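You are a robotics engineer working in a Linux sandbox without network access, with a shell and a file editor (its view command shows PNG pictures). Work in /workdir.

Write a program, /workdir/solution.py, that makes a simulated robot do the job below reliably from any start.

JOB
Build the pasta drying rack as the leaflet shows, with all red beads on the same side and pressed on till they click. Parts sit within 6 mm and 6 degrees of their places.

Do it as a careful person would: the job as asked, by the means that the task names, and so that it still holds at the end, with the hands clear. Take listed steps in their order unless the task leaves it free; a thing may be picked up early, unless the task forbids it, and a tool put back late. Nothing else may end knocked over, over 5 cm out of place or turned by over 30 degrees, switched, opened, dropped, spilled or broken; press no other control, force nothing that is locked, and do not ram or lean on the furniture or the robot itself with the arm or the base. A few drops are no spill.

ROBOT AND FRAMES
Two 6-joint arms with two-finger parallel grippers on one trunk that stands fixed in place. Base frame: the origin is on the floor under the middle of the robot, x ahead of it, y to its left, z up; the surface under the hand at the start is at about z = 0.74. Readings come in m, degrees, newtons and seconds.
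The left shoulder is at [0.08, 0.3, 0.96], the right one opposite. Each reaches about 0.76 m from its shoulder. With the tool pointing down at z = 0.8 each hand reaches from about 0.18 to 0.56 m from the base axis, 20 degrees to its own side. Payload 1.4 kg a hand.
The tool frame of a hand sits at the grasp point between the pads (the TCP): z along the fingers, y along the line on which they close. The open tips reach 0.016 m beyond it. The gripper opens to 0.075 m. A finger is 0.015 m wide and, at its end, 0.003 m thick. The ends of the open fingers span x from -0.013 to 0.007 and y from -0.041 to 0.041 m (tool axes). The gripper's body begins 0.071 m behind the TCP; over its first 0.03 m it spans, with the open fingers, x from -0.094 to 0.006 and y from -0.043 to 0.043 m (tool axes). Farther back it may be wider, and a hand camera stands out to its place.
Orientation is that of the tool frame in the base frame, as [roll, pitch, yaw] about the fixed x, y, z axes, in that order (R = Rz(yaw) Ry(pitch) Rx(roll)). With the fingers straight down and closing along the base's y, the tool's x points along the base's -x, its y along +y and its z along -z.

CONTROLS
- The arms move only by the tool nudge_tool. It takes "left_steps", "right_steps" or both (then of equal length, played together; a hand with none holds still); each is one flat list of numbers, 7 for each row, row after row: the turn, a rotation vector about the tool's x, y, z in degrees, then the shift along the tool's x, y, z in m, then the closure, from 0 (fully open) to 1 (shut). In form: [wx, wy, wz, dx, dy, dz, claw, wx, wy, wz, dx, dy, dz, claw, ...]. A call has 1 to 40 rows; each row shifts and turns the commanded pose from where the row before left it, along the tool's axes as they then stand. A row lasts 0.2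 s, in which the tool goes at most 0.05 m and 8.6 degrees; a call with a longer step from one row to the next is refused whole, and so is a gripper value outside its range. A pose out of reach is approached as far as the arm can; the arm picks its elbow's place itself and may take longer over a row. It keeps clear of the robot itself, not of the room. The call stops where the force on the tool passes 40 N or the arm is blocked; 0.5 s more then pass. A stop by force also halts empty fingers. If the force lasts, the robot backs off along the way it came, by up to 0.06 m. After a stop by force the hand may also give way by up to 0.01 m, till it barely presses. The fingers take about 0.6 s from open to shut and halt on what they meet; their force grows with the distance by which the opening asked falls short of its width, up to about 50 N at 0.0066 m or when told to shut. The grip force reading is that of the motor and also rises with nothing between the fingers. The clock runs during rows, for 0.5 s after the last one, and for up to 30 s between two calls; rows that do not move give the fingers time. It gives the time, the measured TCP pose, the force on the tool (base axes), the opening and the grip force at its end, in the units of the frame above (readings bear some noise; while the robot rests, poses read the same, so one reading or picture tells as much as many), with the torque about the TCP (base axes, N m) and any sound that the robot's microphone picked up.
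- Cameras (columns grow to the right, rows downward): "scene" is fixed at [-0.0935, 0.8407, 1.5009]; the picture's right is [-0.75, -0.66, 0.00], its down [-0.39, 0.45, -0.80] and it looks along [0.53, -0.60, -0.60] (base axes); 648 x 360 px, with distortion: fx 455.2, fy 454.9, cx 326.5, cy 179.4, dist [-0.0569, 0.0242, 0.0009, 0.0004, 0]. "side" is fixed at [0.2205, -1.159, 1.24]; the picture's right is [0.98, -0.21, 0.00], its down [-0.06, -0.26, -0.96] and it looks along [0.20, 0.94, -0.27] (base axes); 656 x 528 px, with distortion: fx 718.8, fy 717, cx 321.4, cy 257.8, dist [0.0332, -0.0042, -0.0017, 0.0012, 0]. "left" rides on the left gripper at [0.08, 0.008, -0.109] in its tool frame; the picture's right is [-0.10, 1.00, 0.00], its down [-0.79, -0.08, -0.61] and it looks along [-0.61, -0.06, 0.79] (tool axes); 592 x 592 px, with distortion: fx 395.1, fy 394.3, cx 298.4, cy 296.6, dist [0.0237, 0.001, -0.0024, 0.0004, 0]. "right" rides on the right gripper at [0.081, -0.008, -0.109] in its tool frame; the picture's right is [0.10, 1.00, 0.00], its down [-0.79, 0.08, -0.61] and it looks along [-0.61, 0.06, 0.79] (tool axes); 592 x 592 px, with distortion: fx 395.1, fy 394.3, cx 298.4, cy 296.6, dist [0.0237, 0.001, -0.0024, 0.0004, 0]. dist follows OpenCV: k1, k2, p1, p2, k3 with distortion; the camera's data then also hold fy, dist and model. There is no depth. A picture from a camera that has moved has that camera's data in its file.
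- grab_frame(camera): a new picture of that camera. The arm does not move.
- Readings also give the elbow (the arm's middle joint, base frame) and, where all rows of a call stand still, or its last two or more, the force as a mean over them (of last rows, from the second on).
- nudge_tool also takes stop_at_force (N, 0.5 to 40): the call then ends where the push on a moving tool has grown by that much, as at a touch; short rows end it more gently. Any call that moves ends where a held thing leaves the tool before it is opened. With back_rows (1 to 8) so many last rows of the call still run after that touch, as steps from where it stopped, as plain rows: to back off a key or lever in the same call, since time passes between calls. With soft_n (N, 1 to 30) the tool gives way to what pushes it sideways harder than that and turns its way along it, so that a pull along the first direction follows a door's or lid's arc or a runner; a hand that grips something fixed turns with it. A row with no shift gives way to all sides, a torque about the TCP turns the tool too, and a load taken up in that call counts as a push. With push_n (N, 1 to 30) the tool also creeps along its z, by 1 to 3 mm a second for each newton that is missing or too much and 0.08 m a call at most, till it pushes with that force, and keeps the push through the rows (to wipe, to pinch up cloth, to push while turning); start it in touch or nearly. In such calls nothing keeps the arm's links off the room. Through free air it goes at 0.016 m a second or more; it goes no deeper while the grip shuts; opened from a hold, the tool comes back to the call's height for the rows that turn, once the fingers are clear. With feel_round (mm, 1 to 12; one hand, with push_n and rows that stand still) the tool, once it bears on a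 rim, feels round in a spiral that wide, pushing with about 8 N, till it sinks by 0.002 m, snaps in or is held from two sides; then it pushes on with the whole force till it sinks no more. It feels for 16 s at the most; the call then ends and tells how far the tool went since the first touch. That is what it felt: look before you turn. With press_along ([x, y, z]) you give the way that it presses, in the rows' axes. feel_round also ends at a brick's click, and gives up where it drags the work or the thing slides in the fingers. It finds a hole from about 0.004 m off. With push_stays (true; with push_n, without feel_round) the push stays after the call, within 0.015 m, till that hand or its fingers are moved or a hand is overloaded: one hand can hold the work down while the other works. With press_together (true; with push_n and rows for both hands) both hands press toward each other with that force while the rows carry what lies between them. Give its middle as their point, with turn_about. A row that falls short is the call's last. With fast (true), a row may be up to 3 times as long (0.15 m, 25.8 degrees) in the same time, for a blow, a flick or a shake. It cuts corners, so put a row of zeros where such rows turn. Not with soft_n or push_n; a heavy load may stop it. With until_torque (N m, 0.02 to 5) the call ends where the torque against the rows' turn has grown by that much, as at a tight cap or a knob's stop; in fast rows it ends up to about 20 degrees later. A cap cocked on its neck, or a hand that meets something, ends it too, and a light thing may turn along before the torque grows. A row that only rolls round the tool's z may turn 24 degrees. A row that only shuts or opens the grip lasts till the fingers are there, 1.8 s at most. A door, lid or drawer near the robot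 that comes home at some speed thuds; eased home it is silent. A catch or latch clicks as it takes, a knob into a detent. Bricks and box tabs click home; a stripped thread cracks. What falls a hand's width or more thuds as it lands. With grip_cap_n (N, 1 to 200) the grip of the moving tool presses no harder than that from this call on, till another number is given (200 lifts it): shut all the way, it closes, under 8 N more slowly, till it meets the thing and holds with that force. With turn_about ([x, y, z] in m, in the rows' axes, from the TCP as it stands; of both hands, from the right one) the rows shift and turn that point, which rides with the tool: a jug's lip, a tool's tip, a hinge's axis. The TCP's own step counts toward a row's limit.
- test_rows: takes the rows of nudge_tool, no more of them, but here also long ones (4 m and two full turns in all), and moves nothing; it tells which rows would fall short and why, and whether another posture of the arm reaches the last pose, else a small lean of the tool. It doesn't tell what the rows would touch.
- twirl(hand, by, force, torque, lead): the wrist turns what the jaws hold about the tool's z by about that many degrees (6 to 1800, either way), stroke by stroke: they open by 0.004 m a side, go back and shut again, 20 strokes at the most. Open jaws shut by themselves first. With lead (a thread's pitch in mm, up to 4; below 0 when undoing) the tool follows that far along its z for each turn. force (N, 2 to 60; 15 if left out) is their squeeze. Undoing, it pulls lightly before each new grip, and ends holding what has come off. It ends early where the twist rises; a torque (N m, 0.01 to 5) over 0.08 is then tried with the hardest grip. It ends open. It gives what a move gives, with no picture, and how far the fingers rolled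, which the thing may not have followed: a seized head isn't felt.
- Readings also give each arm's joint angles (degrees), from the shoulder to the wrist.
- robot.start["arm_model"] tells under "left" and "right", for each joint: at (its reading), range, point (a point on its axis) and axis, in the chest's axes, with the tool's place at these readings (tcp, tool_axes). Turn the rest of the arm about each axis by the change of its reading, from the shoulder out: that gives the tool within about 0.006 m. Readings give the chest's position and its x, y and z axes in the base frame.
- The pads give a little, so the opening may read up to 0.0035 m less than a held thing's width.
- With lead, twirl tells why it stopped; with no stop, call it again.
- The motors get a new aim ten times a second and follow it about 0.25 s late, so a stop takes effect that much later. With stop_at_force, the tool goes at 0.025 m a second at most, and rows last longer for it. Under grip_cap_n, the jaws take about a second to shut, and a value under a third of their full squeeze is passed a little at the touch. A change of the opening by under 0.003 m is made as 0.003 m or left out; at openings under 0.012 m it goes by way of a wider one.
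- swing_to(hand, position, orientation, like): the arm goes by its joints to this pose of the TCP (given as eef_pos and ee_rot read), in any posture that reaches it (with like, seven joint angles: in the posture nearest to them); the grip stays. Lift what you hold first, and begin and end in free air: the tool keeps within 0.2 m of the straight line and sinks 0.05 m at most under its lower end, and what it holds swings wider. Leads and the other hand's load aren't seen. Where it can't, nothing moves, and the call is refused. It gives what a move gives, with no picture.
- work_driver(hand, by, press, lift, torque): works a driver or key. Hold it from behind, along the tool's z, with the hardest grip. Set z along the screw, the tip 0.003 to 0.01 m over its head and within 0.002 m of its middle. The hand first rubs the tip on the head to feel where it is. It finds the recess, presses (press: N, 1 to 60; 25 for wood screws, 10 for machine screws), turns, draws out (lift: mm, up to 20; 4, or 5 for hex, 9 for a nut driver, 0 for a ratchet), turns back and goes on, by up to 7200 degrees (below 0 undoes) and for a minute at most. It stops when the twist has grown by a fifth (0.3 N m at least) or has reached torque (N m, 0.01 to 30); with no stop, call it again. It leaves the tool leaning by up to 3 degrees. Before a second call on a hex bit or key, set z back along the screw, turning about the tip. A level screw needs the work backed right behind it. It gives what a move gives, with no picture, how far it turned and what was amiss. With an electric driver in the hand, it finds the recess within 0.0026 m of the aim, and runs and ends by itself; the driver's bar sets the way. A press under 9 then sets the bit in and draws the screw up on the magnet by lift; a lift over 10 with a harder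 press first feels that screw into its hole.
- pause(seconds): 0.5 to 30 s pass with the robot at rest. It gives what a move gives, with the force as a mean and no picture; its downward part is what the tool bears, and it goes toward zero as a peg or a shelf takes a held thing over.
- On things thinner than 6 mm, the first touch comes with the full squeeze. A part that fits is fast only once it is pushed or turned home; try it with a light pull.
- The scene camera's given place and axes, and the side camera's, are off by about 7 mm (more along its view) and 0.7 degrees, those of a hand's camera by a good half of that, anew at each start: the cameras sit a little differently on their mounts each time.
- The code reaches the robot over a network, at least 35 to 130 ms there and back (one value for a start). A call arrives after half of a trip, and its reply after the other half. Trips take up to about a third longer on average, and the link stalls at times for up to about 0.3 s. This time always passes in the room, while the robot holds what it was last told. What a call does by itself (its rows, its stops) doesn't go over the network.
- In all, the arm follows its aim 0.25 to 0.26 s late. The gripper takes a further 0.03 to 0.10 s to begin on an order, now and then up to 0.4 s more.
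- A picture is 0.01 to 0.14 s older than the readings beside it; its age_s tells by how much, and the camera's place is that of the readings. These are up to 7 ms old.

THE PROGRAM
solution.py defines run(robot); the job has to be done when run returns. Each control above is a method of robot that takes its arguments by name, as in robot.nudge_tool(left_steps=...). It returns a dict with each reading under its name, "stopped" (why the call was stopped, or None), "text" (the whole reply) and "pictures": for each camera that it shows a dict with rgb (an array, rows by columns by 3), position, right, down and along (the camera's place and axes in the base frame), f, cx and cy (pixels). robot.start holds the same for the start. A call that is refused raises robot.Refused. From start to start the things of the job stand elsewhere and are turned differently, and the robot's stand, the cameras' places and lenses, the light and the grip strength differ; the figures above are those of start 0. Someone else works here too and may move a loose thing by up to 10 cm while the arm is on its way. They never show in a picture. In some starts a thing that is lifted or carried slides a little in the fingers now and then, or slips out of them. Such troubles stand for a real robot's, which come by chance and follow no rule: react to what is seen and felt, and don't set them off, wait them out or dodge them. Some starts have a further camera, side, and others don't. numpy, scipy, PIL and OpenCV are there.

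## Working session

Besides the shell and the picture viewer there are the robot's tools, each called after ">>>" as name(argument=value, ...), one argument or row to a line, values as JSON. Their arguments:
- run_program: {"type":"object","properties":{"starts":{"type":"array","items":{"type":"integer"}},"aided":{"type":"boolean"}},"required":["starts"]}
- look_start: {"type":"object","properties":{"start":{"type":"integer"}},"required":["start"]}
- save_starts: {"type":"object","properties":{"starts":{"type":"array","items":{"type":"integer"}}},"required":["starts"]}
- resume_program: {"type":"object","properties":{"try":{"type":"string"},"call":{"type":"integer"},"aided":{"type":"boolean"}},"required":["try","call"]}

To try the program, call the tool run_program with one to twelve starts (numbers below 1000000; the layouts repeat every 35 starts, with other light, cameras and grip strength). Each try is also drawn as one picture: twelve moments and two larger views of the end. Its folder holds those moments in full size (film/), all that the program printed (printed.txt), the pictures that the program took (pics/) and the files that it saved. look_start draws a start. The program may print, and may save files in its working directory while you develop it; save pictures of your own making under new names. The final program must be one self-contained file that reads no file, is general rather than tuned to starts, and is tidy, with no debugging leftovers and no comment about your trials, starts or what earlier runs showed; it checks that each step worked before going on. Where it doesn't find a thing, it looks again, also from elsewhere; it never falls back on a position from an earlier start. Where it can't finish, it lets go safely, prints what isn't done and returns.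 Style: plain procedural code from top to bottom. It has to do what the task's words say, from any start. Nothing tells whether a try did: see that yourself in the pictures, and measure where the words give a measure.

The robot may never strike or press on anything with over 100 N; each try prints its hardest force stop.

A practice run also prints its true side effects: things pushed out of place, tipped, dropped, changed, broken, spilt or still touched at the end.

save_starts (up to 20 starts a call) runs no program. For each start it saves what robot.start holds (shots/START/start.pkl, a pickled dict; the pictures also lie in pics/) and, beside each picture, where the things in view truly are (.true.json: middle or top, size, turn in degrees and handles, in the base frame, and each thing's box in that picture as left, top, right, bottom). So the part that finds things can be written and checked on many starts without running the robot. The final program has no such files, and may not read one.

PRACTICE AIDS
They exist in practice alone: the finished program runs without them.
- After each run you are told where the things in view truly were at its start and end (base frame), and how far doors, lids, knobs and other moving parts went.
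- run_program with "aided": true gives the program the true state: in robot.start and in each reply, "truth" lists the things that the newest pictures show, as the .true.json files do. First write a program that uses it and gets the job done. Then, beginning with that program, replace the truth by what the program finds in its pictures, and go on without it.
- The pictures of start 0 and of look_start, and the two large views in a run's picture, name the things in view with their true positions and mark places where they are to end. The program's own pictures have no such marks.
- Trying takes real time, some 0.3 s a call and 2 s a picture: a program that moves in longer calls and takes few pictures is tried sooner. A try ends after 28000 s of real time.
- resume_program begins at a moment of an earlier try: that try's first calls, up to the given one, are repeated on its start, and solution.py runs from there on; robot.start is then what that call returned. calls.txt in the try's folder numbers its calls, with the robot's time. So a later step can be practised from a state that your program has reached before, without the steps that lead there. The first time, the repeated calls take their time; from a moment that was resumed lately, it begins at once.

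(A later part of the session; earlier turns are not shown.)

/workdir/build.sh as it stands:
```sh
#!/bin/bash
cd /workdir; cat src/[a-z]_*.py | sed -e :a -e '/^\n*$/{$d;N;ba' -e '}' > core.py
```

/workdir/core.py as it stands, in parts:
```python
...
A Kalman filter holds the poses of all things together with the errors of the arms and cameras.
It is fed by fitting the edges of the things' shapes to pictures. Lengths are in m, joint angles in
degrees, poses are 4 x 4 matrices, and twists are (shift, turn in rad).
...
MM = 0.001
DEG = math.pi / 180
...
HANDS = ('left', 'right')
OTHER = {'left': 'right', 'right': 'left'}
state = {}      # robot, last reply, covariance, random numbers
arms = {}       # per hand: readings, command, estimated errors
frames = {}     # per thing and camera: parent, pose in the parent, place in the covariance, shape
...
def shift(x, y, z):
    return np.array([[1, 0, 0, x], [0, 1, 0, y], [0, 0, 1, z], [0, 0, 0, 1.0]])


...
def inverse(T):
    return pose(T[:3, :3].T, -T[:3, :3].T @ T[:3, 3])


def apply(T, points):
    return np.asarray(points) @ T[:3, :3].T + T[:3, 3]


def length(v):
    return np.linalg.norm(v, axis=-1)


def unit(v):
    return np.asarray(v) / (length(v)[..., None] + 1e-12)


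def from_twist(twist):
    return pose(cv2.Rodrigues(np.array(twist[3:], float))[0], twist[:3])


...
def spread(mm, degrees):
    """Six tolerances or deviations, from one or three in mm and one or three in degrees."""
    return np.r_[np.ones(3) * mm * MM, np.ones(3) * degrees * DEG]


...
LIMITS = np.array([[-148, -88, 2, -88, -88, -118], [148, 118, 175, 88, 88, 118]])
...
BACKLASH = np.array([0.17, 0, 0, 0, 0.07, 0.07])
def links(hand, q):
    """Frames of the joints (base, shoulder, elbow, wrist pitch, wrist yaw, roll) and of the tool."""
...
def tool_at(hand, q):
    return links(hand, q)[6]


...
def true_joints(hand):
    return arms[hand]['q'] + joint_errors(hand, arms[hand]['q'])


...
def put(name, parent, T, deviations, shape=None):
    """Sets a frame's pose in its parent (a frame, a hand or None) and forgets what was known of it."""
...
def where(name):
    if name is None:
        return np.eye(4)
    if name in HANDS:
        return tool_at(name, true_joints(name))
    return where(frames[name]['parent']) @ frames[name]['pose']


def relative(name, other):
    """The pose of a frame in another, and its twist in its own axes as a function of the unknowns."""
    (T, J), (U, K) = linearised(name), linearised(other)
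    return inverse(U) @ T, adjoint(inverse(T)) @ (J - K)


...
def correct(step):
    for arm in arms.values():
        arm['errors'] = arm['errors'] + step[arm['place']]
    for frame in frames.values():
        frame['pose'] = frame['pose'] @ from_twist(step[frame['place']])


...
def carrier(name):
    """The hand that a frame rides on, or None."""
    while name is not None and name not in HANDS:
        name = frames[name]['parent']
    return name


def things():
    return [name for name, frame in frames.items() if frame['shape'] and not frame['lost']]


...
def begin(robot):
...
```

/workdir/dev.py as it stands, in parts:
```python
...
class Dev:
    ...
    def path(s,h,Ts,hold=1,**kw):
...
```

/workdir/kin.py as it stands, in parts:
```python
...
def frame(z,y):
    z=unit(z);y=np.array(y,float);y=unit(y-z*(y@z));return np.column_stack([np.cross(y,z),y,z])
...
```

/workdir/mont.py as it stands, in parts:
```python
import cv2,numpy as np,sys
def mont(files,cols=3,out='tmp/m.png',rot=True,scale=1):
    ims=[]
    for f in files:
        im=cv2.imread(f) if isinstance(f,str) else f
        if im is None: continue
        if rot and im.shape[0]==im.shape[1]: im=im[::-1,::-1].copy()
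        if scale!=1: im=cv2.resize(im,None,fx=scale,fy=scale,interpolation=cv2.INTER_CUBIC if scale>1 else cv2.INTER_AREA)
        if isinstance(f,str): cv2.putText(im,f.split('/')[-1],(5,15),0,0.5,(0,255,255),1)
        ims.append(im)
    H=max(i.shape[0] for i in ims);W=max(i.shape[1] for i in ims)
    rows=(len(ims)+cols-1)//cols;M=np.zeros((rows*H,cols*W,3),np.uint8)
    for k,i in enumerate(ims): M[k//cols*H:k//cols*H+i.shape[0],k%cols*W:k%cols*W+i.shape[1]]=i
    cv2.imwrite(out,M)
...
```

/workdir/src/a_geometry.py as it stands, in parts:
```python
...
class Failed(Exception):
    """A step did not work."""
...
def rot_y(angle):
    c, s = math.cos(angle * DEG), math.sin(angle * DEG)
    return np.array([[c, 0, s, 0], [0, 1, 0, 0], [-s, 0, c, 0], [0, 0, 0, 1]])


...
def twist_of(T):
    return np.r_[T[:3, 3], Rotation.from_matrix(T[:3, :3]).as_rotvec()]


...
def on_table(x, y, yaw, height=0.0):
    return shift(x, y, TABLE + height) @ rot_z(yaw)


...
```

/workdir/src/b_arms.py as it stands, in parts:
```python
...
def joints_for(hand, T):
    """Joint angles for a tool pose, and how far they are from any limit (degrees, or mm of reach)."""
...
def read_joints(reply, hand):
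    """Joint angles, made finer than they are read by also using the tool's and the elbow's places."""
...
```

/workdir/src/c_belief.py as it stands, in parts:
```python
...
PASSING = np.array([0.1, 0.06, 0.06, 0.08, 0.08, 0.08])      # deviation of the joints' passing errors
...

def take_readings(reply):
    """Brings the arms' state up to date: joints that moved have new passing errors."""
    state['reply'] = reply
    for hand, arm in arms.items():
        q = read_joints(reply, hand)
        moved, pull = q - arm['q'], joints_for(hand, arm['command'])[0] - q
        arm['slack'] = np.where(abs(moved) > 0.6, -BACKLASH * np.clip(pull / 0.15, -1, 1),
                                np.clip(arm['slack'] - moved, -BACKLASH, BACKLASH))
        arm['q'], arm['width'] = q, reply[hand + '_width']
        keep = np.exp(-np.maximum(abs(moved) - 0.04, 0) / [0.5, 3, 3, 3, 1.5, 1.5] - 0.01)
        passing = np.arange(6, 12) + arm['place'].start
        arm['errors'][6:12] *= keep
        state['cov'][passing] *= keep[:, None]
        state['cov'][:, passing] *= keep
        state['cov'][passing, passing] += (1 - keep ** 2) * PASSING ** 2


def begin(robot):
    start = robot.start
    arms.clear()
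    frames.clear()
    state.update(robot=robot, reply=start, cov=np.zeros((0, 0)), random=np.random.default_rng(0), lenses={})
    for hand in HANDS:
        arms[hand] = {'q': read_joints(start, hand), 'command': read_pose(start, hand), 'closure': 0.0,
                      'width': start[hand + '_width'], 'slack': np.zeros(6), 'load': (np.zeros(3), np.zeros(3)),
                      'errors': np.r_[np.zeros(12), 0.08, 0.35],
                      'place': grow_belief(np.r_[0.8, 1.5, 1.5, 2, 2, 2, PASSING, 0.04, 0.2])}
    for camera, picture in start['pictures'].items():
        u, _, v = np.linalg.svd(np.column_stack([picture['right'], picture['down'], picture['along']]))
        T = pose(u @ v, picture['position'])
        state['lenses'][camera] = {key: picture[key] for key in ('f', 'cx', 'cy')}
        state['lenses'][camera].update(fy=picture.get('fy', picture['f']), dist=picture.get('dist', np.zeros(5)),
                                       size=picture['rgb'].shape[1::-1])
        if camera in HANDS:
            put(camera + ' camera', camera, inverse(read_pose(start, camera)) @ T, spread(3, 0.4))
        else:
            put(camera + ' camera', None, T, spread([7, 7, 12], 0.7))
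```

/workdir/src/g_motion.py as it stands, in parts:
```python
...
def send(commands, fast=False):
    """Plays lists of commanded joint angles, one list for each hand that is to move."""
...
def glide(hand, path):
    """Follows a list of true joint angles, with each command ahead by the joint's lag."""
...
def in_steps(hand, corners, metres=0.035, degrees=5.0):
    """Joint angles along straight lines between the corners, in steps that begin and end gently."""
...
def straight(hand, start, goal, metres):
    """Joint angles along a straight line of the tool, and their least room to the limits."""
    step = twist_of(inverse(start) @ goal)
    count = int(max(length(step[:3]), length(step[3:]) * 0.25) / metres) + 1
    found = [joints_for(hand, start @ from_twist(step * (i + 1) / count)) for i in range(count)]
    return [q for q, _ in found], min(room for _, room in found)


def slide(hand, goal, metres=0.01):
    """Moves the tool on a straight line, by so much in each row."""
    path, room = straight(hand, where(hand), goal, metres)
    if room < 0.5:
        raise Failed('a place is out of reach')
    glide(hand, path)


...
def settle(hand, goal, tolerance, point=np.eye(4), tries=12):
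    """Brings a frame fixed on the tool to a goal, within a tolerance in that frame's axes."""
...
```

```bash
cd /workdir/src; cat > d_shapes.py <<'EOF'
# ---------------------------------------------------------------- shapes (given in mm)
# A shape is a list of parts. A part has edges (two ends, the normals of two faces, whether it is a
# crease) and, if it is a solid, the planes of its convex hull and a block around it.

def solid(corners, is_round=False, crease=60):
    corners = np.array(corners, float) * MM
    hull, edges = ConvexHull(corners), []
    for face, ends in enumerate(hull.simplices):
        for skip, neighbour in enumerate(hull.neighbors[face]):
            a, b = hull.equations[face, :3], hull.equations[neighbour, :3]
            if neighbour > face and a @ b < 1 - 1e-7:
                edges.append(np.r_[corners[np.delete(ends, skip)].ravel(), a, b, a @ b < math.cos(crease * DEG)])
    low, high = corners.min(0), corners.max(0)
    return {'edges': np.array(edges), 'planes': np.unique(hull.equations.round(7), axis=0),
            'middle': (low + high) / 2, 'half': (high - low) / 2, 'round': is_round}


def slab(x, y, levels):
    """A solid with a rectangular section around x, y; levels are (z, half length, half width)."""
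    return solid([(x + i * a, y + j * b, z) for z, a, b in levels for i in (-1, 1) for j in (-1, 1)])


def block(x, y, half_x, half_y, low, high):
    return slab(x, y, [(low, half_x, half_y), (high, half_x, half_y)])


def circle(x, radius, y=0, z=0):
    return [(x, y + radius * math.cos(a), z + radius * math.sin(a)) for a in np.arange(24) * math.pi / 12]


def turned(profile):
    """A solid turned about the x axis; the profile is a list of (x, radius)."""
    return solid([point for x, radius in profile for point in circle(x, radius)], True, 50)


def rim(corners, normal):
    """A closed line on a face, such as the mouth of a hole."""
    corners = np.array(corners, float) * MM
    return {'edges': np.array([np.r_[a, b, normal, normal, 1] for a, b in zip(corners, np.roll(corners, -1, 0))])}


def rectangle(x, half_x, half_y, z):
    return rim([(x + i * half_x, j * half_y, z) for i, j in ((1, 1), (1, -1), (-1, -1), (-1, 1))], [0, 0, 1])


SOCKET, SOCKET_FLOOR, SOCKET_TOP, PLATE_TOP = 105, 18, 52, 18
HOLES, HOLE_HEIGHT, BAR_HALF = (-100, -60, -20, 20, 60, 100), 216, 8
ROD_TIP, HEAD_HALF, BEAD_HALF = 249.5, 10.5, 10.5

FOOT = [slab(0, 0, [(0, 134.3, 73.7), (16.8, 134.3, 73.7), (PLATE_TOP, 133.1, 72.5)])]
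FOOT += [block(x, 0, 19.3, 26.2, PLATE_TOP, SOCKET_TOP) for x in (-SOCKET, SOCKET)]
FOOT += [rectangle(x, 10, 16.7, SOCKET_TOP) for x in (-SOCKET, SOCKET)]
UPRIGHT = [block(0, 0, 7.7, 14.7, 0, 202), block(0, 0, BAR_HALF, 118, 202, 230)]
UPRIGHT += [rim(circle(side * BAR_HALF, 6.5, y, HOLE_HEIGHT), [side, 0, 0]) for y in HOLES for side in (-1, 1)]
ROD = [turned([(-HEAD_HALF, 7), (-6.5, 11.5), (HEAD_HALF, 11.5)]),
       turned([(HEAD_HALF, 5.5), (ROD_TIP - 1, 5.5), (ROD_TIP, 4.5)])]
BEAD = [turned([(-BEAD_HALF, 7), (-6.5, 11.5), (BEAD_HALF, 11.5)]), rim(circle(BEAD_HALF, 6.5), [1, 0, 0])]
TRAY = [block(0, 0, 78, 55, 0, 18)]
HOLDER = [block(0, 0, 65, 45, 0, 12)] + [block(x, 0, 15, 22, 12, 34) for x in (-32, 32)]
CRADLE = [block(0, 0, 95, 120, 0, 10)] + [block(x, 0, 5, 120, 10, 23) for x in (-85, 85)]
STRIP = [block(0, 0, 160, 18, 0, 5)]

FINGER = ((16, -6, 3), (7, -11, 4), (0, -15, 6), (-10, -23, 9), (-20, -31, 13), (-30, -40, 16), (-40, -50, 20),
          (-48, -66, 23), (-56, -94, 26), (-71, -94, 26))       # z, least x and thickness, in the tool's frame
HAND_BODY = [block(-44, 0, 52, 46, -110, -67), block(-44, 0, 33, 33, -200, -110)]
FINGERS = {side: [solid([(x, side * y, z) for z, least, thick in levels for x in (least - 2, 8) for y in (-1, thick + 2)])
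                  for levels in (FINGER[:7], FINGER[6:])] for side in (-1, 1)}


def solids(shape):
    return [part for part in shape if 'planes' in part]


EOF
cat > e_room.py <<'EOF'
# ---------------------------------------------------------------- keeping clear of things

ROOM = [block(500, 0, 1500, 1500, 0, 740), block(-20, 0, 190, 500, 840, 900), block(-50, 0, 50, 50, 900, 1700)]


def hand_balls(width):
    """Balls (x, y, z, radius) that fill the gripper and its camera, in the tool's frame."""
    balls = [(x, side * (width / 2 / MM + y), z, 1) for z, least, thick in FINGER for side in (-1, 1)
             for x in np.linspace(least, 6, min((6 - least) // 7 + 1, 6)) for y in ((1, thick - 1) if z <= 0 else (1.5,))]
    balls += [(x, y, z, 12) for x in np.linspace(-84, -4, 5) for y in np.linspace(-33, 33, 4) for z in (-79, -95)]
    balls += [(-44, 0, z, 33) for z in range(-110, -210, -20)]
    balls += [(x, 0, -125, 9) for x in range(0, 80, 15)] + [(88, 0, -120, 23)]
    return np.array(balls) * MM


def moved_balls(T, balls):
    return np.c_[apply(T, balls[:, :3]), balls[:, 3]]


def shape_balls(shape):
    balls = []
    for part in solids(shape):
        radius = part['half'].min()
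        axes = [np.linspace(radius - half, half - radius, int((half - radius) / 0.008 + 1.7)) for half in part['half']]
        balls += [np.r_[part['middle'] + point, radius] for point in itertools.product(*axes)]
    return np.array(balls)


def tool_balls(hand, width=None):
    """Balls of the gripper and of what it holds."""
    balls = [hand_balls(arms[hand]['width'] if width is None else width)]
    for name in things():
        if carrier(name) == hand:
            balls.append(moved_balls(inverse(where(hand)) @ where(name), shape_balls(frames[name]['shape'])))
    return np.vstack(balls)


def link_balls(chain):
    shoulder, elbow, wrist = chain[1:4, :3, 3]
    balls = [np.r_[apply(chain[3], [0.074, 0, 0.065]), 0.04], np.r_[wrist, 0.042]]
    balls += [np.r_[elbow + (wrist - elbow) * share, 0.045] for share in np.linspace(0, 0.85, 7)]
    return np.array(balls + [np.r_[shoulder + (elbow - shoulder) * share, 0.05] for share in (0.5, 0.75)])


def arm_balls(hand, q, tool):
    chain = links(hand, q)
    return np.vstack([moved_balls(chain[6], tool), link_balls(chain)])


def obstacles(hand, ignore=(), other=True):
    """Blocks of all that the hand must not touch, and the balls of the other arm."""
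    placed = [(np.eye(4), part) for part in ROOM]
    for name in things():
        if carrier(name) != hand and name not in ignore:
            placed += [(where(name), part) for part in solids(frames[name]['shape'])]
    second = OTHER[hand]
    return {'into': np.array([inverse(T @ shift(*part['middle'])) for T, part in placed]),
            'half': np.array([part['half'] for _, part in placed]),
            'round': np.array([part['round'] for _, part in placed]),
            'arm': arm_balls(second, true_joints(second), hand_balls(arms[second]['width']))[::-2] if other else None}


def clearance(balls, around):
    local = balls[:, :3] @ around['into'][:, :3, :3].transpose(0, 2, 1) + around['into'][:, None, :3, 3]
    local[around['round'], :, 1] = length(local[around['round'], :, 1:])
    local[around['round'], :, 2] = 0
    outside = abs(local) - around['half'][:, None]
    gap = (length(outside.clip(0)) + outside.max(2).clip(None, 0) - balls[:, 3]).min()
    if around['arm'] is not None:
        mine, theirs = balls[::-2], around['arm']
        gap = min(gap, (length(mine[:, None, :3] - theirs[:, :3]) - mine[:, 3:] - theirs[:, 3]).min() - 0.02)
    return gap


EOF
cat > f_vision.py <<'EOF'
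# ---------------------------------------------------------------- fitting shapes to pictures

def take_picture(camera):
    rgb = state['robot'].grab_frame(camera=camera)['pictures'][camera]['rgb']
    return {'camera': camera + ' camera', 'lens': state['lenses'][camera], 'rgb': rgb,
            'tones': np.sqrt(rgb.astype(np.float32) + 10) * 10}


def project(lens, points):
    depth = np.maximum(points[..., 2], 1e-3)
    x, y = (points[..., 0] / depth).clip(-1.5, 1.5), (points[..., 1] / depth).clip(-1.5, 1.5)
    k1, k2, p1, p2, k3 = lens['dist']
    r = x * x + y * y
    gain = 1 + r * (k1 + r * (k2 + r * k3))
    return np.stack([lens['f'] * (x * gain + 2 * p1 * x * y + p2 * (r + 2 * x * x)) + lens['cx'],
                     lens['fy'] * (y * gain + p1 * (r + 2 * y * y) + 2 * p2 * x * y) + lens['cy']], -1)


def in_picture(lens, pixels):
    return ((pixels > 4) & (pixels < np.array(lens['size']) - 5)).all(-1)


def hand_screens(T, width):
    fingers = [(T @ shift(0, side * width / 2, 0), part) for side in (-1, 1) for part in FINGERS[side]]
    return fingers + [(T, part) for part in HAND_BODY]


def robot_screens(hands=HANDS):
    """The parts of the robot that can hide things: solids with their poses, and balls."""
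    placed = [entry for hand in hands for entry in hand_screens(where(hand), arms[hand]['width'])]
    balls = [link_balls(links(hand, true_joints(hand))) for hand in hands]
    return placed, np.vstack([np.zeros((0, 4))] + balls)


def screens_of(names):
    return [(where(name), part) for name in names for part in solids(frames[name]['shape'])]


def behind_balls(points, eye, balls):
    rays, centres = points - eye, balls[:, :3] - eye
    share = (rays @ centres.T / (rays * rays).sum(1)[:, None]).clip(0, 1)
    return length(share[..., None] * rays[:, None] - centres) < balls[:, 3]


def hidden(points, eye, placed, balls=np.zeros((0, 4))):
    out = behind_balls(points, eye, balls).any(1)
    if not placed:
        return out
    bounds = np.array([np.r_[apply(T, part['middle']), length(part['half'])] for T, part in placed])
    for (T, part), near in zip(placed, behind_balls(points, eye, bounds).T):
        near &= ~out
        if near.any():
            normals = part['planes'][:, :3] @ T[:3, :3].T
            height = (points[near] - T[:3, 3]) @ normals.T + part['planes'][:, 3] + 3e-4
            rise = (eye - points[near]) @ normals.T
            share = -height / np.where(abs(rise) < 1e-9, 1e-9, rise)
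            out[near] = np.where(rise < 0, share, 0).max(1).clip(0) < np.where(rise >= 0, share, 1).min(1).clip(None, 1)
    return out


def edge_points(shape, T, lens, gap=4):
    """Points on the outline and creases of a shape at T in the camera, and the edges' directions there."""
    edges, eye = np.vstack([part['edges'] for part in shape]), inverse(T)[:3, 3]
    first, second = (((eye - edges[:, :3]) * edges[:, i:i + 3]).sum(1) > 0 for i in (6, 9))
    edges = edges[(first != second) | (first & (edges[:, 12] > 0))]
    along, ray = edges[:, 3:6] - edges[:, :3], (edges[:, :3] + edges[:, 3:6]) / 2 - eye
    ends = np.cumsum(np.r_[0, length(np.cross(along, ray)) / (ray * ray).sum(1) * lens['f']])
    marks = np.interp(np.arange(0.1, ends[-1], max(gap, ends[-1] / 700)), ends, np.arange(len(ends)))
    index = marks.astype(int)
    return edges[index, :3] + (marks - index)[:, None] * along[index], unit(along[index])


def edge_pixels(lens, T, points, directions):
    """Pixels of edge points, the edges' normals there, and how the pixels move with the thing's twist."""
    pixels = project(lens, apply(T, points))
    slopes = np.stack([(project(lens, apply(T, points + step * 1e-5)) - pixels) / 1e-5 for step in np.eye(3)], -1)
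    tangents = unit(np.einsum('nak,nk->na', slopes, directions))
    return pixels, tangents[:, ::-1] * [-1, 1], np.concatenate([slopes, np.cross(points[:, None], slopes)], 2)


def visible_edges(picture, poses, rest, balls):
    """For things at poses in the camera: their edge points that nothing hides."""
    camera, out = where(picture['camera']), {}
    placed = rest + [(camera @ T, part) for name, T in poses.items() for part in solids(frames[name]['shape'])]
    for name, T in poses.items():
        points, directions = edge_points(frames[name]['shape'], T, picture['lens'])
        seen = in_picture(picture['lens'], project(picture['lens'], apply(T, points)))
        seen[seen] = ~hidden(apply(camera @ T, points[seen]), camera[:3, 3], placed, balls)
        if seen.sum() >= 8:
            out[name] = points[seen], directions[seen]
    return out


def nearest_edges(picture, pixels, normals, reach):
    """How far along each normal the likeliest edge lies, and how strong it is."""
    if 'sharp' not in picture:
        picture['sharp'] = cv2.GaussianBlur(picture['tones'], (0, 0), 0.7)
    steps, profile = np.arange(-reach - 1, reach + 1.01, 0.5), 0
    for aside in (-1.5, 0, 1.5):
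        at = ((pixels + aside * normals[:, ::-1] * [-1, 1])[:, None] + steps[:, None] * normals[:, None]).astype(np.float32)
        profile = profile + cv2.remap(picture['sharp'], at, None, cv2.INTER_LINEAR, borderMode=cv2.BORDER_REPLICATE) / 3
    slope = length(profile[:, 2:] - profile[:, :-2])
    before, here, after, steps = slope[:, :-2], slope[:, 1:-1], slope[:, 2:], steps[2:-2]
    score = np.where((here >= before) & (here > after) & (here > 2), np.sqrt(here) * np.exp(-(steps / reach) ** 2), 0)
    best = np.arange(len(pixels)), score.argmax(1)
    a, b, c = before[best], here[best], after[best]
    return steps[best[1]] + 0.25 * (a - c) / np.minimum(a - 2 * b + c, -1e-6), np.where(score[best] > 0, b, 0)


def edge_maps(picture, blur):
    """At half size, for eight directions of the normal: how much of an edge there is near each pixel."""
    if blur not in picture:
        if blur == 0:
            soft = cv2.GaussianBlur(picture['tones'], (0, 0), 1.2)
            x, y = (cv2.Sobel(soft, cv2.CV_32F, i, 1 - i, scale=0.125) for i in (1, 0))
            xx, xy, yy = (cv2.resize(cv2.transform(v, np.ones((1, 3))), None, fx=0.5, fy=0.5, interpolation=cv2.INTER_AREA)
                          for v in (x * x, x * y, y * y))
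            across = [np.sqrt(abs(xx * math.cos(a) ** 2 + xy * math.sin(2 * a) + yy * math.sin(a) ** 2))
                      for a in np.arange(8) * math.pi / 8]
            picture[0] = np.array([across[i] - across[i - 4] - 0.3 for i in range(8)]).clip(0, 3) / 3
        else:
            picture[blur] = np.array([cv2.GaussianBlur(layer, (0, 0), blur / 2) for layer in edge_maps(picture, 0)])
    return picture[blur]


def rough_fit(picture, pixels, normals, slopes):
    """Searches the unknowns (each of deviation 1) for the place where most edges agree, coarse to fine."""
    keep = state['random'].permutation(len(pixels))[:260]
    pixels, normals, slopes = pixels[keep], normals[keep], slopes[keep]
    sizes, axes = np.linalg.eigh(np.einsum('nam,nak->mk', slopes, slopes) / len(pixels))
    sizes, slopes = np.sqrt(sizes.clip(1e-6)), (slopes @ axes).astype(np.float32)
    layer = np.round(np.arctan2(normals[:, 1], normals[:, 0]) * 8 / math.pi).astype(int) % 8
    best, searched = np.zeros((1, len(sizes))), np.zeros(len(sizes), bool)
    for blur in (6, 3, 3, 1.5, 1.5):
        if blur < sizes.max():
            wanted = sizes > blur / 2
            reach = np.where(searched, np.minimum(1, blur * 1.2 / sizes), 1.3) * wanted
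            tries = np.repeat(best, (1500 if searched.any() else 4000) // len(best), 0)
            tries = np.vstack([best, tries + state['random'].normal(size=tries.shape) * reach]).astype(np.float32)
            maps = edge_maps(picture, blur)
            x, y = (((pixels[:, i] + 0.5 + tries @ slopes[:, i].T) / 2).astype(int).clip(0, maps.shape[2 - i] - 1) for i in (0, 1))
            score = maps[layer, y, x].mean(1) * (1 - 0.006 * (tries ** 2).sum(1))
            best, searched = tries[np.argsort(-score)[:20]], searched | wanted
    return axes @ best[0]


def fit(picture, names):
    """Fits things to a picture within what the belief allows. Tells the share of each one's edges that
    are found, and gives the step of the unknowns and the loss of covariance that the fit stands for."""
    names = [name for name in names if not frames[name]['lost']]
    if not names:
        return {}, None, None
    links_to = [relative(name, picture['camera']) for name in names]
    H = np.vstack([J for _, J in links_to])
    sizes, axes = np.linalg.eigh(H @ state['cov'] @ H.T)
    sizes = np.sqrt(sizes.clip(1e-12))
    moves = dict(zip(names, (axes * sizes).reshape(len(names), 6, -1)))
    robot, balls = robot_screens()
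    rest = robot + screens_of(name for name in things() if name not in names)
    found = np.zeros(len(sizes))
    for reach in (0, 5, 3, 2, 1.5, 1.5):
        poses = {name: T @ from_twist(moves[name] @ found) for name, (T, _) in zip(names, links_to)}
        if reach in (0, 5, 2):
            edges = visible_edges(picture, poses, rest, balls)
        if not edges:
            return {}, None, None
        parts = [edge_pixels(picture['lens'], poses[name], *edges[name]) for name in edges]
        pixels, normals = (np.vstack([part[i] for part in parts]) for i in (0, 1))
        slopes = np.vstack([part[2] @ moves[name] for part, name in zip(parts, edges)])
        owner = np.repeat(np.arange(len(parts)), [len(part[0]) for part in parts])
        if reach == 0:
            found = rough_fit(picture, pixels, normals, slopes)
            continue
        offset, strength = nearest_edges(picture, pixels, normals, reach)
        slopes, step = np.einsum('na,nam->nm', normals, slopes), np.zeros(len(found))
        trust = (np.minimum(strength, 8) / 8) ** 2 / (0.35 ** 2 * np.maximum(1, np.bincount(owner) / 20))[owner]
        for width in (reach / 2, reach / 3, reach / 4, reach / 4):
            weight = trust / (1 + ((offset - slopes @ step) / width) ** 2)
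            information = slopes.T @ (slopes * weight[:, None]) + np.eye(len(found))
            step = np.linalg.solve(information, slopes.T @ (weight * offset) - found)
        found = found + step
    agrees = (abs(offset - slopes @ step) < 0.7) & (strength > 0)
    shares = {name: (agrees[owner == i].mean(), (owner == i).sum()) for i, name in enumerate(edges)}
    gain = state['cov'] @ H.T @ (axes / sizes)
    return shares, gain @ found, gain @ (np.eye(len(found)) - np.linalg.inv(information)) @ gain.T


def observe(picture, names, least=0.5):
    """Takes what a picture shows of these things into the belief, and tells which of them it shows."""
    shares, step, loss = fit(picture, names)
    good = [name for name, (share, _) in shares.items() if share >= least]
    if good and len(good) < len(shares):
        return observe(picture, good, least)
    if good:
        correct(step)
        state['cov'] = state['cov'] - loss
    return good


EOF
cd ..; ./build.sh; cat > devtools.py <<'EOF'
import core,cv2,numpy as np,pickle
from core import *
np.set_printoptions(precision=2,suppress=True,linewidth=200)
def overlay(picture,names=None,s=2,robot=False,gain=1):
    im=cv2.resize(picture['rgb'][:,:,::-1],None,fx=s,fy=s,interpolation=cv2.INTER_CUBIC)
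    if gain!=1: im=(255*(im/255.)**(1/gain)).astype(np.uint8)
    names=things() if names is None else names
    C=inverse(where(picture['camera']));rb,balls=robot_screens()
    poses={n:C@where(n) for n in names}
    E=visible_edges(picture,poses,rb+screens_of(n for n in things() if n not in names),balls)
    def dots(uv,col):
        for u in uv: cv2.circle(im,(int((u[0]+.5)*s*16-8),int((u[1]+.5)*s*16-8)),9,col,-1,cv2.LINE_AA,4)
    for n in E: dots(project(picture['lens'],apply(poses[n],E[n][0])),(0,255,0))
    if robot:
        for T,part in rb:
            X=apply(C@T,edge_points([part],C@T,picture['lens'])[0]);dots(project(picture['lens'],X[X[:,2]>.01]),(255,255,0))
    return im
def sheet(ims,cols,out='tmp/m.png',scale=1):
    from mont import mont
    mont(ims,cols,out,True,scale)
EOF
cat > t.py <<'EOF'
from devtools import *
import time
S=pickle.load(open('shots/3/start.pkl','rb'))
class R: start=S
begin(R)
for h in HANDS: arms[h]['width']=0
around=obstacles('left',other=False)
put('zone',None,np.eye(4),spread(1,1),[block(640,0,370,900,740,1000)])
rng=np.random.default_rng(0);tool=hand_balls(.075)
for h,(x0,x1,y0,y1),N in (('left',(.3,.76,-.15,.7),5),('right',(.26,.72,-.58,.35),5)):
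    around=obstacles(h,other=False);lens=state['lenses'][h]
    G=np.array([[x,y,.76] for x in np.arange(x0,x1,.03) for y in np.arange(y0,y1,.03)]+[[x,y,.98] for x in np.arange(.4,.7,.04) for y in np.arange(.15,.4,.04)]);C=[]
    while len(C)<2500:
        q=rng.uniform([-55,-50,30,20,-60,-100],[55,45,130,82,60,100]);T=tool_at(h,q)
        if T[2,2]>-.4 or T[2,3]>1.15 or T[1,3]*(1 if h=='left' else -1)<.02: continue
        if clearance(arm_balls(h,q,tool),around)<.025: continue
        cam=T@frames[h+' camera']['pose'];X=apply(inverse(cam),G);uv=project(lens,X)
        ok=((uv>40)&(uv<552)).all(1)&(X[:,2]>.1);ok[ok]=~hidden(G[ok],cam[:3,3],hand_screens(T,0))
        d=G-cam[:3,3];C.append((q,ok*(-d[:,2]/length(d))**.7*.45/length(d).clip(.35)))
    best=np.zeros((2,len(G)))
    for k in range(N):
        val=lambda v:np.sort(np.vstack([best,v]),0)[-2:]
        q,v=max(C,key=lambda c:(val(c[1])*[[.5],[1]]).sum());best=val(v)
        print(h,q.round(),tool_at(h,q)[:3,3],'cov',(best[1]>0).mean().round(2),(best[0]>0).mean().round(2),best[1].mean().round(2))
EOF
time python t.py
```

```text
left [ 29.  -4. 111.  68. -57. -95.] [0.37 0.29 1.08] cov 0.58 0.0 0.41
left [-16. -10.  93.  70.  35.  90.] [0.38 0.35 1.14] cov 0.86 0.23 0.63
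left [24. -4. 90. 73.  2. 60.] [0.32 0.46 1.07] cov 0.96 0.65 0.7
left [-20.  17.  84.  59. -35. -97.] [0.41 0.03 1.05] cov 0.96 0.78 0.77
left [ 7. 39. 46. 78. 42. 93.] [0.52 0.5  1.08] cov 1.0 0.86 0.84
right [ 55.   4.  95.  78. -50. -94.] [ 0.36 -0.14  1.1 ] cov 0.49 0.0 0.35
right [ 32. -23. 100.  80.  11.  51.] [ 0.2  -0.14  1.09] cov 0.87 0.25 0.56
right [ 48.   9.  87.  60. -26. -94.] [ 0.41 -0.08  1.07] cov 0.88 0.55 0.63
right [ 25.  -7. 103.  64. -41. -85.] [ 0.39 -0.31  1.09] cov 0.89 0.76 0.68
right [32. -1. 89. 65. 33. 72.] [ 0.27 -0.02  1.11] cov 0.98 0.86 0.74/workdir/t.py:19: RuntimeWarning: invalid value encountered in power
  d=G-cam[:3,3];C.append((q,ok*(-d[:,2]/length(d))**.7*.45/length(d).clip(.35)))

real	0m9.251s
user	0m9.163s
sys	0m0.131s
```

```bash
cd /workdir/src; cat > h_travel.py <<'EOF'
# ---------------------------------------------------------------- finding ways and viewpoints

LEVERS = np.array([0.55, 0.55, 0.45, 0.3, 0.25, 0.15]) * DEG
PARK = {'left': np.array([50, -25, 110, 70, 0, 0.0]), 'right': np.array([-50, -25, 110, 70, 0, 0.0])}


def find_way(start, goal, room_at, margin):
    """Corners of a way in joint space that keeps a margin, less near its ends. None if there is none."""
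    ends = [(q, room_at(q) - 0.002) for q in (start, goal)]

    def free_until(a, b):
        total, gone = length((b - a) * LEVERS) + 1e-9, 0.0
        while True:
            q = a + (b - a) * min(1, gone / total)
            spare = room_at(q) - min([margin] + [room + 0.2 * length((q - end) * LEVERS) for end, room in ends])
            if spare < 0 or gone >= total:
                return 1.0 if spare >= 0 else max(0, gone - 0.03) / total
            gone += max(0.008, spare * 0.8)

    random, trees, way = state['random'], [[[start]], [[goal]]], [start, goal]
    for attempt in range(500 if free_until(start, goal) < 1 else 0):
        aim = (start if random.random() < 0.5 else goal) + random.normal(size=6) * random.choice([6, 15, 30])
        aim, reached = aim.clip(LIMITS[0] + [50, 20, 20, 5, 5, 5], LIMITS[1] - [50, 20, 15, 5, 5, 5]), []
        for tree in trees[::1 if attempt % 2 else -1]:
            branch = min(tree, key=lambda nodes: length((nodes[-1] - aim) * LEVERS))
            share = free_until(branch[-1], aim)
            aim = branch[-1] + (aim - branch[-1]) * share
            tree.append(branch + [aim])
            reached.append(share)
        way = trees[0][-1] + trees[1][-1][-2::-1] if reached[1] == 1 else None
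        if way:
            break
    for _ in range(40 if way and len(way) > 2 else 0):
        i, j = sorted(random.choice(len(way) - 1, 2, replace=False)) if len(way) > 2 else (0, 0)
        a, b = (way[k] + (way[k + 1] - way[k]) * random.choice([0, random.random(), 1]) for k in (i, j))
        if j > i and free_until(a, b) == 1:
            way = way[:i + 1] + [a, b] + way[j + 1:]
            way = [q for k, q in enumerate(way) if k == 0 or length(q - way[k - 1]) > 0.01]
    return way


def travel(hand, goal, margin=0.03):
    """Takes the arm to these true joint angles through free air."""
    tool, around = tool_balls(hand), obstacles(hand)
    for room in (margin, margin * 0.6):
        way = find_way(true_joints(hand), goal, lambda q: clearance(arm_balls(hand, q, tool), around), room)
        if way:
            return glide(hand, in_steps(hand, way))
    raise Failed('there is no free way for the %s arm' % hand)


EOF
cd ..; ./build.sh; cat >> devtools.py <<'EOF'
def put_truth(truth,sig=1):
    n={}
    for t in truth:
        k=t['name'];i=n[k]=n.get(k,-1)+1;x,y,z=t['centre'];d=spread([2*sig,2*sig,.5],[.2,.2,sig])
        if 'foot' in k: put('foot',None,on_table(x,y,t['yaw']),d,FOOT)
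        if 'tray' in k: put('tray',None,on_table(x,y,t['yaw']),d,TRAY)
        if 'upright' in k: put('upright %d'%i,None,on_table(x,y,t['yaw'],.012),spread([2*sig,2*sig,.5],2),UPRIGHT)
        if 'rod' in k: put('rod %d'%i,None,on_table(x,y,t['yaw']+90,.023)@shift(-.1195,0,0),d,ROD)
        if 'bead' in k: put('bead %d'%i,None,on_table(x,y,(t['yaw']+90)%180-180,.017),d,BEAD)
def load_start(s):
    import json,glob
    class R: start=pickle.load(open(f'/workdir/shots/{s}/start.pkl','rb'))
    begin(R);return R.start,json.load(open(glob.glob(f'/workdir/shots/{s}/pics/*scene.true.json')[0]))['things']
EOF
cat > t.py <<'EOF'
from devtools import *
import os
for s in sorted(map(int,os.listdir('shots'))):
    try: S,tr=load_start(s)
    except Exception as e: continue
    put_truth(tr);out=[]
    for h in HANDS:
        around=obstacles(h,other=False);T=where(h);tool=hand_balls(.075)
        A=shift(-.005,0,.06)@T;B=shift(-.25*(T[0,3]-.25),0,.15)@T@rot_y(-12)
        p1,m1=straight(h,T,A,.01);p2,m2=straight(h,A,B,.01);p3=in_steps(h,[p2[-1],PARK[h]],.01)
        out+=[round(min(m1,m2))]+[round(1000*min(clearance(arm_balls(h,q,tool),around) for q in p)) for p in ([true_joints(h)],p1,p2,p3)]
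    print(s,where('left')[:3,3],out,end=' | ' if s%2 else '\n')
EOF
python t.py
```

```text
0 [0.3  0.3  0.88] [11, 32, 40, 63, 125, 12, 93, 101, 133, 126]
1 [0.38 0.41 0.88] [11, 14, 12, 17, 66, 11, 86, 95, 133, 126] | 2 [0.3  0.3  0.88] [11, 25, 33, 47, 125, 12, 86, 95, 133, 126]
3 [0.3  0.3  0.88] [11, 41, 48, 73, 125, 12, 86, 94, 133, 126] | 4 [0.38 0.23 0.89] [8, 32, 32, 40, 46, 11, 86, 95, 133, 126]
5 [0.3  0.3  0.88] [9, 16, 16, 33, 121, 12, 87, 95, 133, 126] | 6 [0.3  0.31 0.88] [11, 28, 33, 46, 125, 11, 91, 100, 133, 126]
7 [0.3  0.3  0.88] [11, 47, 54, 66, 125, 11, 93, 101, 133, 126] | 8 [0.39 0.3  0.88] [11, 21, 27, 46, 126, 12, 87, 96, 133, 126]
10 [0.4  0.3  0.88] [12, 5, -9, 3, 55, 12, 85, 93, 133, 126]
11 [0.39 0.3  0.88] [12, 33, 32, 37, 82, 12, 85, 94, 133, 126] | 12 [0.39 0.3  0.88] [12, 11, 10, 24, 66, 11, 93, 102, 133, 126]
13 [0.3  0.3  0.88] [11, 47, 53, 68, 125, 12, 85, 94, 133, 126] | 14 [0.3  0.3  0.88] [11, 62, 68, 94, 125, 11, 86, 95, 133, 126]
15 [0.3  0.3  0.85] [17, -2, 6, 18, 104, 12, 87, 95, 133, 126] | 16 [0.3  0.3  0.88] [10, 12, 12, 31, 118, 11, 90, 98, 133, 126]
17 [0.3  0.3  0.88] [11, 54, 57, 67, 125, 12, 90, 98, 133, 126] | 19 [0.3  0.3  0.88] [11, 35, 42, 67, 125, 12, 100, 108, 133, 126] | 20 [0.3  0.3  0.88] [11, 20, 21, 45, 125, 12, 85, 94, 133, 126]
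21 [0.3  0.3  0.88] [11, 26, 35, 51, 125, 11, 87, 95, 133, 126] | 22 [0.3  0.3  0.88] [10, 39, 47, 72, 126, 12, 92, 100, 133, 126]
23 [0.3  0.3  0.88] [11, 58, 65, 97, 125, 12, 87, 96, 133, 126] | 24 [0.3  0.3  0.88] [11, 44, 51, 76, 125, 12, 87, 96, 133, 126]
25 [0.37 0.41 0.88] [10, 17, 17, 24, 52, 12, 91, 100, 133, 126] | 26 [0.3  0.3  0.88] [11, 24, 32, 51, 125, 12, 88, 96, 133, 126]
27 [0.3  0.3  0.88] [11, 47, 54, 88, 125, 11, 86, 95, 133, 126] | 28 [0.3  0.3  0.88] [11, 10, 11, 29, 115, 12, 91, 100, 133, 126]
29 [0.4  0.3  0.88] [12, 14, 15, 30, 126, 12, 89, 97, 133, 126] | 30 [0.39 0.3  0.88] [12, 109, 108, 111, 126, 11, 113, 121, 133, 126]
31 [0.39 0.3  0.88] [12, 21, 22, 37, 126, 12, 93, 101, 133, 126] | 32 [0.3  0.3  0.88] [11, 22, 25, 46, 125, 12, 88, 97, 133, 126]
33 [0.3  0.3  0.88] [11, 28, 36, 55, 125, 12, 87, 96, 133, 126] | 44 [0.48 0.19 0.88] [-2, 45, 43, 44, 35, 12, 92, 100, 133, 126]
53 [0.3  0.3  0.88] [11, 2, 0, 21, 84, 12, 88, 97, 133, 126] | 
```

```bash
cd /workdir; cat > t.py <<'EOF'
from devtools import *
import os
res={}
for s in sorted(map(int,os.listdir('shots'))):
    try: S,tr=load_start(s)
    except Exception as e: continue
    put_truth(tr);h='left'
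    around=obstacles(h,other=False);T=where(h);tool=hand_balls(.075)
    for up in (0,.02,.04):
        A=shift(-.06,0,up)@T;B=shift(-.06-.25*(T[0,3]-.3),0,.14)@T@rot_y(-12)
        p1,m1=straight(h,T,A,.01);p2,m2=straight(h,A,B,.01);p3=in_steps(h,[p2[-1],PARK[h]],.01)
        c=[round(1000*min(clearance(arm_balls(h,q,tool),around) for q in p)) for p in ([true_joints(h)],p1,p2,p3)]
        res.setdefault(up,[]).append((s,round(min(m1,m2)),c))
for up in res: print(up,[r for r in res[up] if min(r[2][1:])<25 or r[1]<5])
EOF
python t.py
```

```text
0 [(1, 13, [14, 12, 12, 101]), (5, 8, [16, 22, 60, 123]), (8, 14, [21, 24, 64, 125]), (10, 15, [5, 5, -7, 93]), (12, 14, [11, 12, 21, 77]), (15, 16, [-2, 0, 41, 103]), (16, 10, [12, 19, 62, 122]), (20, 11, [20, 24, 61, 121]), (25, 13, [17, 16, 15, 47]), (28, 11, [10, 19, 53, 122]), (29, 14, [14, 22, 62, 125]), (32, 11, [22, 24, 62, 122]), (44, 12, [45, 23, 14, 21]), (53, 11, [2, 3, 35, 113])]
0.02 [(1, 13, [14, 11, 13, 101]), (5, 8, [16, 22, 60, 123]), (10, 15, [5, -8, -7, 93]), (12, 14, [11, 12, 21, 77]), (15, 16, [-2, 3, 55, 103]), (16, 10, [12, 19, 65, 122]), (25, 13, [17, 16, 15, 47]), (28, 11, [10, 19, 65, 122]), (29, 14, [14, 20, 68, 125]), (44, 12, [45, 22, 16, 21]), (53, 11, [2, 2, 35, 113])]
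0.04 [(1, 13, [14, 11, 13, 101]), (5, 8, [16, 22, 63, 123]), (10, 15, [5, -9, 1, 93]), (12, 14, [11, 12, 21, 77]), (15, 16, [-2, 4, 65, 103]), (16, 10, [12, 18, 67, 122]), (25, 13, [17, 16, 16, 47]), (28, 11, [10, 18, 66, 122]), (29, 14, [14, 19, 68, 125]), (44, 12, [45, 22, 19, 21]), (53, 11, [2, 1, 35, 113])]
```

```bash
cd /workdir; python - <<'EOF'
import re
p='src/c_belief.py';s=open(p).read()
a=s.index('def take_readings');b=s.index('def begin')
s=s[:a]+'''def posture():
    return {hand: (arm['q'], arm['slack'], arm['width']) for hand, arm in arms.items()}


def set_posture(new):
    """Tells the belief where the arms are, or were for a picture. Joints that moved have new passing errors."""
    for hand, arm in arms.items():
        moved = abs(new[hand][0] - arm['q'])
        arm['q'], arm['slack'], arm['width'] = new[hand]
        keep = np.exp(-np.maximum(moved - 0.04, 0) / [0.5, 3, 3, 3, 1.5, 1.5] - 0.01)
        passing = np.arange(6, 12) + arm['place'].start
        arm['errors'][6:12] *= keep
        state['cov'][passing] *= keep[:, None]
        state['cov'][:, passing] *= keep
        state['cov'][passing, passing] += (1 - keep ** 2) * PASSING ** 2


def take_readings(reply):
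    state['reply'], new = reply, {}
    for hand, arm in arms.items():
        q = read_joints(reply, hand)
        moved, pull = q - arm['q'], joints_for(hand, arm['command'])[0] - q
        slack = np.where(abs(moved) > 0.6, -BACKLASH * np.clip(pull / 0.15, -1, 1), arm['slack'] - moved)
        new[hand] = q, slack.clip(-BACKLASH, BACKLASH), reply[hand + '_width']
    set_posture(new)


'''+s[b:]
open(p,'w').write(s)
p='src/f_vision.py';s=open(p).read()
s=s.replace("""'rgb': rgb,
""","""'rgb': rgb, 'posture': posture(),
""")
open(p,'w').write(s)
EOF
./build.sh; cat > solution.py <<'EOF'
import sys,time
sys.path.insert(0,'/workdir')
from devtools import *
VIEWS={'right':[[-15,-5,100,70,15,-60],[25,-7,103,64,-41,-85],[32,-23,100,80,11,51],[55,4,95,78,-50,-94],[48,9,87,60,-26,-94],[25,-15,90,65,0,0],[20,25,60,60,35,30]],
 'left':[[29,-4,111,68,-57,-95],[24,-4,90,73,2,60],[7,39,46,78,42,93],[-16,-10,93,70,35,90],[-20,17,84,59,-35,-97],[-25,-15,90,65,0,0]]}
def run(robot):
    begin(robot);log=[];f=open('out.txt','w');truth=robot.start['truth']
    def snap(c):
        p=take_picture(c);log.append({k:p[k] for k in ('camera','lens','rgb','posture')})
    for c in state['lenses']:
        if c!='right': snap(c)
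    put_truth(truth)
    foot=where('foot');put('leaflet',None,np.eye(4),spread(1,1),[block(foot[0,3]/MM+280,foot[1,3]/MM,170,300,740,960)])
    send({h:[arms[h]['q']]*2 for h in HANDS})
    for h in ('right','left'):
        if h=='left':
            T=where(h);around=obstacles(h,other=False);best=(-9,)
            for k in range(150):
                A=shift(*(unit(state['random'].normal(size=3)+[-.7,0,.3])*.07))@T;p,m=straight(h,T,A,.01)
                c=np.array([clearance(arm_balls(h,q,hand_balls(.075)),around) for q in p]).clip(None,.04).mean()
                if m>3 and c>best[0]: best=(c,A)
            slide(h,best[1])
        arms[h]['closure']=1.
        for q in VIEWS[h]+[PARK[h]]:
            t=time.time()
            try: travel(h,np.array(q,float),.04)
            except Failed as e: print(e,q,file=f);continue
            print(h,true_joints(h)-q,round(time.time()-t,1),file=f,flush=True)
            if q is not PARK[h]: snap(h)
    snap('scene')
    if 'side' in state['lenses']: snap('side')
    S={k:v for k,v in robot.start.items()}
    pickle.dump((S,log,robot.grab_frame(camera='scene')['truth']),open('log.pkl','wb'))
    for h,q in (('right',[-60,25,80,10,40,-50]),('left',[60,10,100,30,-30,30])):
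        travel(h,np.array(q,float));tip=rot_y(-125)@shift(.25,0,0)
        for k in range(6):
            G=where(h)@tip@from_twist(state['random'].normal(size=6)*spread(6,.5));n=len(state['heard'])
            slide(h,G@inverse(tip));e0=twist_of(inverse(G)@where(h)@tip)/spread(1,1)
            ok=settle(h,G,spread([1.5,.4,.4],[3,.7,.7]),tip,20)
            print('settle',h,ok,len(state['heard'])-n-1,e0,twist_of(inverse(G)@where(h)@tip)/spread(1,1),file=f,flush=True)
EOF
```

```text
(no output)
```

>>> run_program(
  starts=[10,7],
  aided=true,
)

```text
start 10: the program ran to its end; ended at 255 s after 152 calls; force stops 0; side effects: none; picture: runs/016_start10/film.png
truly, at the start (base frame, m): pasta rack foot middle [0.505, 0.139, 0.766], turned -81.0 degrees; flour tray middle [0.609, 0.61, 0.749], turned -92.0 degrees; rack upright middle [0.536, 0.419, 0.867], turned -94.0 degrees; rack upright middle [0.53, 0.353, 0.867], turned -94.0 degrees; drying rod middle [0.537, -0.1, 0.763], turned -92.0 degrees; drying rod middle [0.536, -0.14, 0.763], turned -92.0 degrees; drying rod middle [0.535, -0.18, 0.763], turned -92.0 degrees; drying rod middle [0.534, -0.22, 0.763], turned -92.0 degrees; drying rod middle [0.532, -0.26, 0.763], turned -92.0 degrees; drying rod middle [0.531, -0.3, 0.763], turned -92.0 degrees; end bead middle [0.33, 0.294, 0.757], turned -180.0 degrees; end bead middle [0.331, 0.24, 0.757], turned -180.0 degrees; end bead middle [0.332, 0.186, 0.757], turned -180.0 degrees; end bead middle [0.332, 0.132, 0.757], turned -180.0 degrees; end bead middle [0.333, 0.078, 0.757], turned -180.0 degrees; end bead middle [0.335, 0.024, 0.757], turned 1.0 degrees
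truly, at the end (base frame, m): pasta rack foot middle [0.505, 0.139, 0.766], turned -81.0 degrees; flour tray middle [0.609, 0.61, 0.749], turned -92.0 degrees; rack upright middle [0.536, 0.419, 0.867], turned -94.0 degrees; rack upright middle [0.53, 0.355, 0.867], turned -94.0 degrees; drying rod middle [0.537, -0.1, 0.763], turned -92.0 degrees; drying rod middle [0.536, -0.14, 0.763], turned -92.0 degrees; drying rod middle [0.535, -0.18, 0.763], turned -92.0 degrees; drying rod middle [0.534, -0.22, 0.763], turned -92.0 degrees; drying rod middle [0.532, -0.26, 0.763], turned -92.0 degrees; drying rod middle [0.531, -0.3, 0.763], turned -92.0 degrees; end bead middle [0.33, 0.294, 0.757], turned -180.0 degrees; end bead middle [0.331, 0.24, 0.757], turned -180.0 degrees; end bead middle [0.332, 0.186, 0.757], turned -180.0 degrees; end bead middle [0.332, 0.132, 0.757], turned -180.0 degrees; end bead middle [0.333, 0.078, 0.757], turned -180.0 degrees; end bead middle [0.335, 0.024, 0.757], turned 1.0 degrees

start 7: the program ran to its end; ended at 275 s after 166 calls; force stops 0; side effects: none; picture: runs/016_start7/film.png
truly, at the start (base frame, m): pasta rack foot middle [0.602, 0.061, 0.766], turned -176.0 degrees; flour tray middle [0.524, 0.589, 0.749], turned -14.0 degrees; rack upright middle [0.57, 0.392, 0.867], turned -72.0 degrees; rack upright middle [0.59, 0.331, 0.867], turned -72.0 degrees; drying rod middle [0.531, -0.117, 0.763], turned -112.0 degrees; drying rod middle [0.516, -0.154, 0.763], turned -112.0 degrees; drying rod middle [0.5, -0.191, 0.763], turned -112.0 degrees; drying rod middle [0.485, -0.228, 0.763], turned -112.0 degrees; drying rod middle [0.47, -0.265, 0.763], turned -112.0 degrees; drying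 rod middle [0.455, -0.302, 0.763], turned -112.0 degrees; end bead middle [0.378, 0.304, 0.757], turned -177.0 degrees; end bead middle [0.382, 0.251, 0.757], turned -177.0 degrees; end bead middle [0.386, 0.197, 0.757], turned -177.0 degrees; end bead middle [0.389, 0.143, 0.757], turned -177.0 degrees; end bead middle [0.393, 0.089, 0.757], turned -177.0 degrees; end bead middle [0.398, 0.035, 0.757], turned 4.0 degrees
truly, at the end (base frame, m): pasta rack foot middle [0.602, 0.061, 0.766], turned -176.0 degrees; flour tray middle [0.524, 0.589, 0.749], turned -14.0 degrees; rack upright middle [0.57, 0.392, 0.867], turned -72.0 degrees; rack upright middle [0.59, 0.331, 0.867], turned -72.0 degrees; drying rod middle [0.531, -0.117, 0.763], turned -112.0 degrees; drying rod middle [0.516, -0.154, 0.763], turned -112.0 degrees; drying rod middle [0.5, -0.191, 0.763], turned -112.0 degrees; drying rod middle [0.485, -0.228, 0.763], turned -112.0 degrees; drying rod middle [0.47, -0.265, 0.763], turned -112.0 degrees; drying rod middle [0.455, -0.302, 0.763], turned -112.0 degrees; end bead middle [0.378, 0.304, 0.757], turned -177.0 degrees; end bead middle [0.382, 0.251, 0.757], turned -177.0 degrees; end bead middle [0.386, 0.197, 0.757], turned -177.0 degrees; end bead middle [0.389, 0.143, 0.757], turned -177.0 degrees; end bead middle [0.393, 0.089, 0.757], turned -177.0 degrees; end bead middle [0.398, 0.035, 0.757], turned 4.0 degrees
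```

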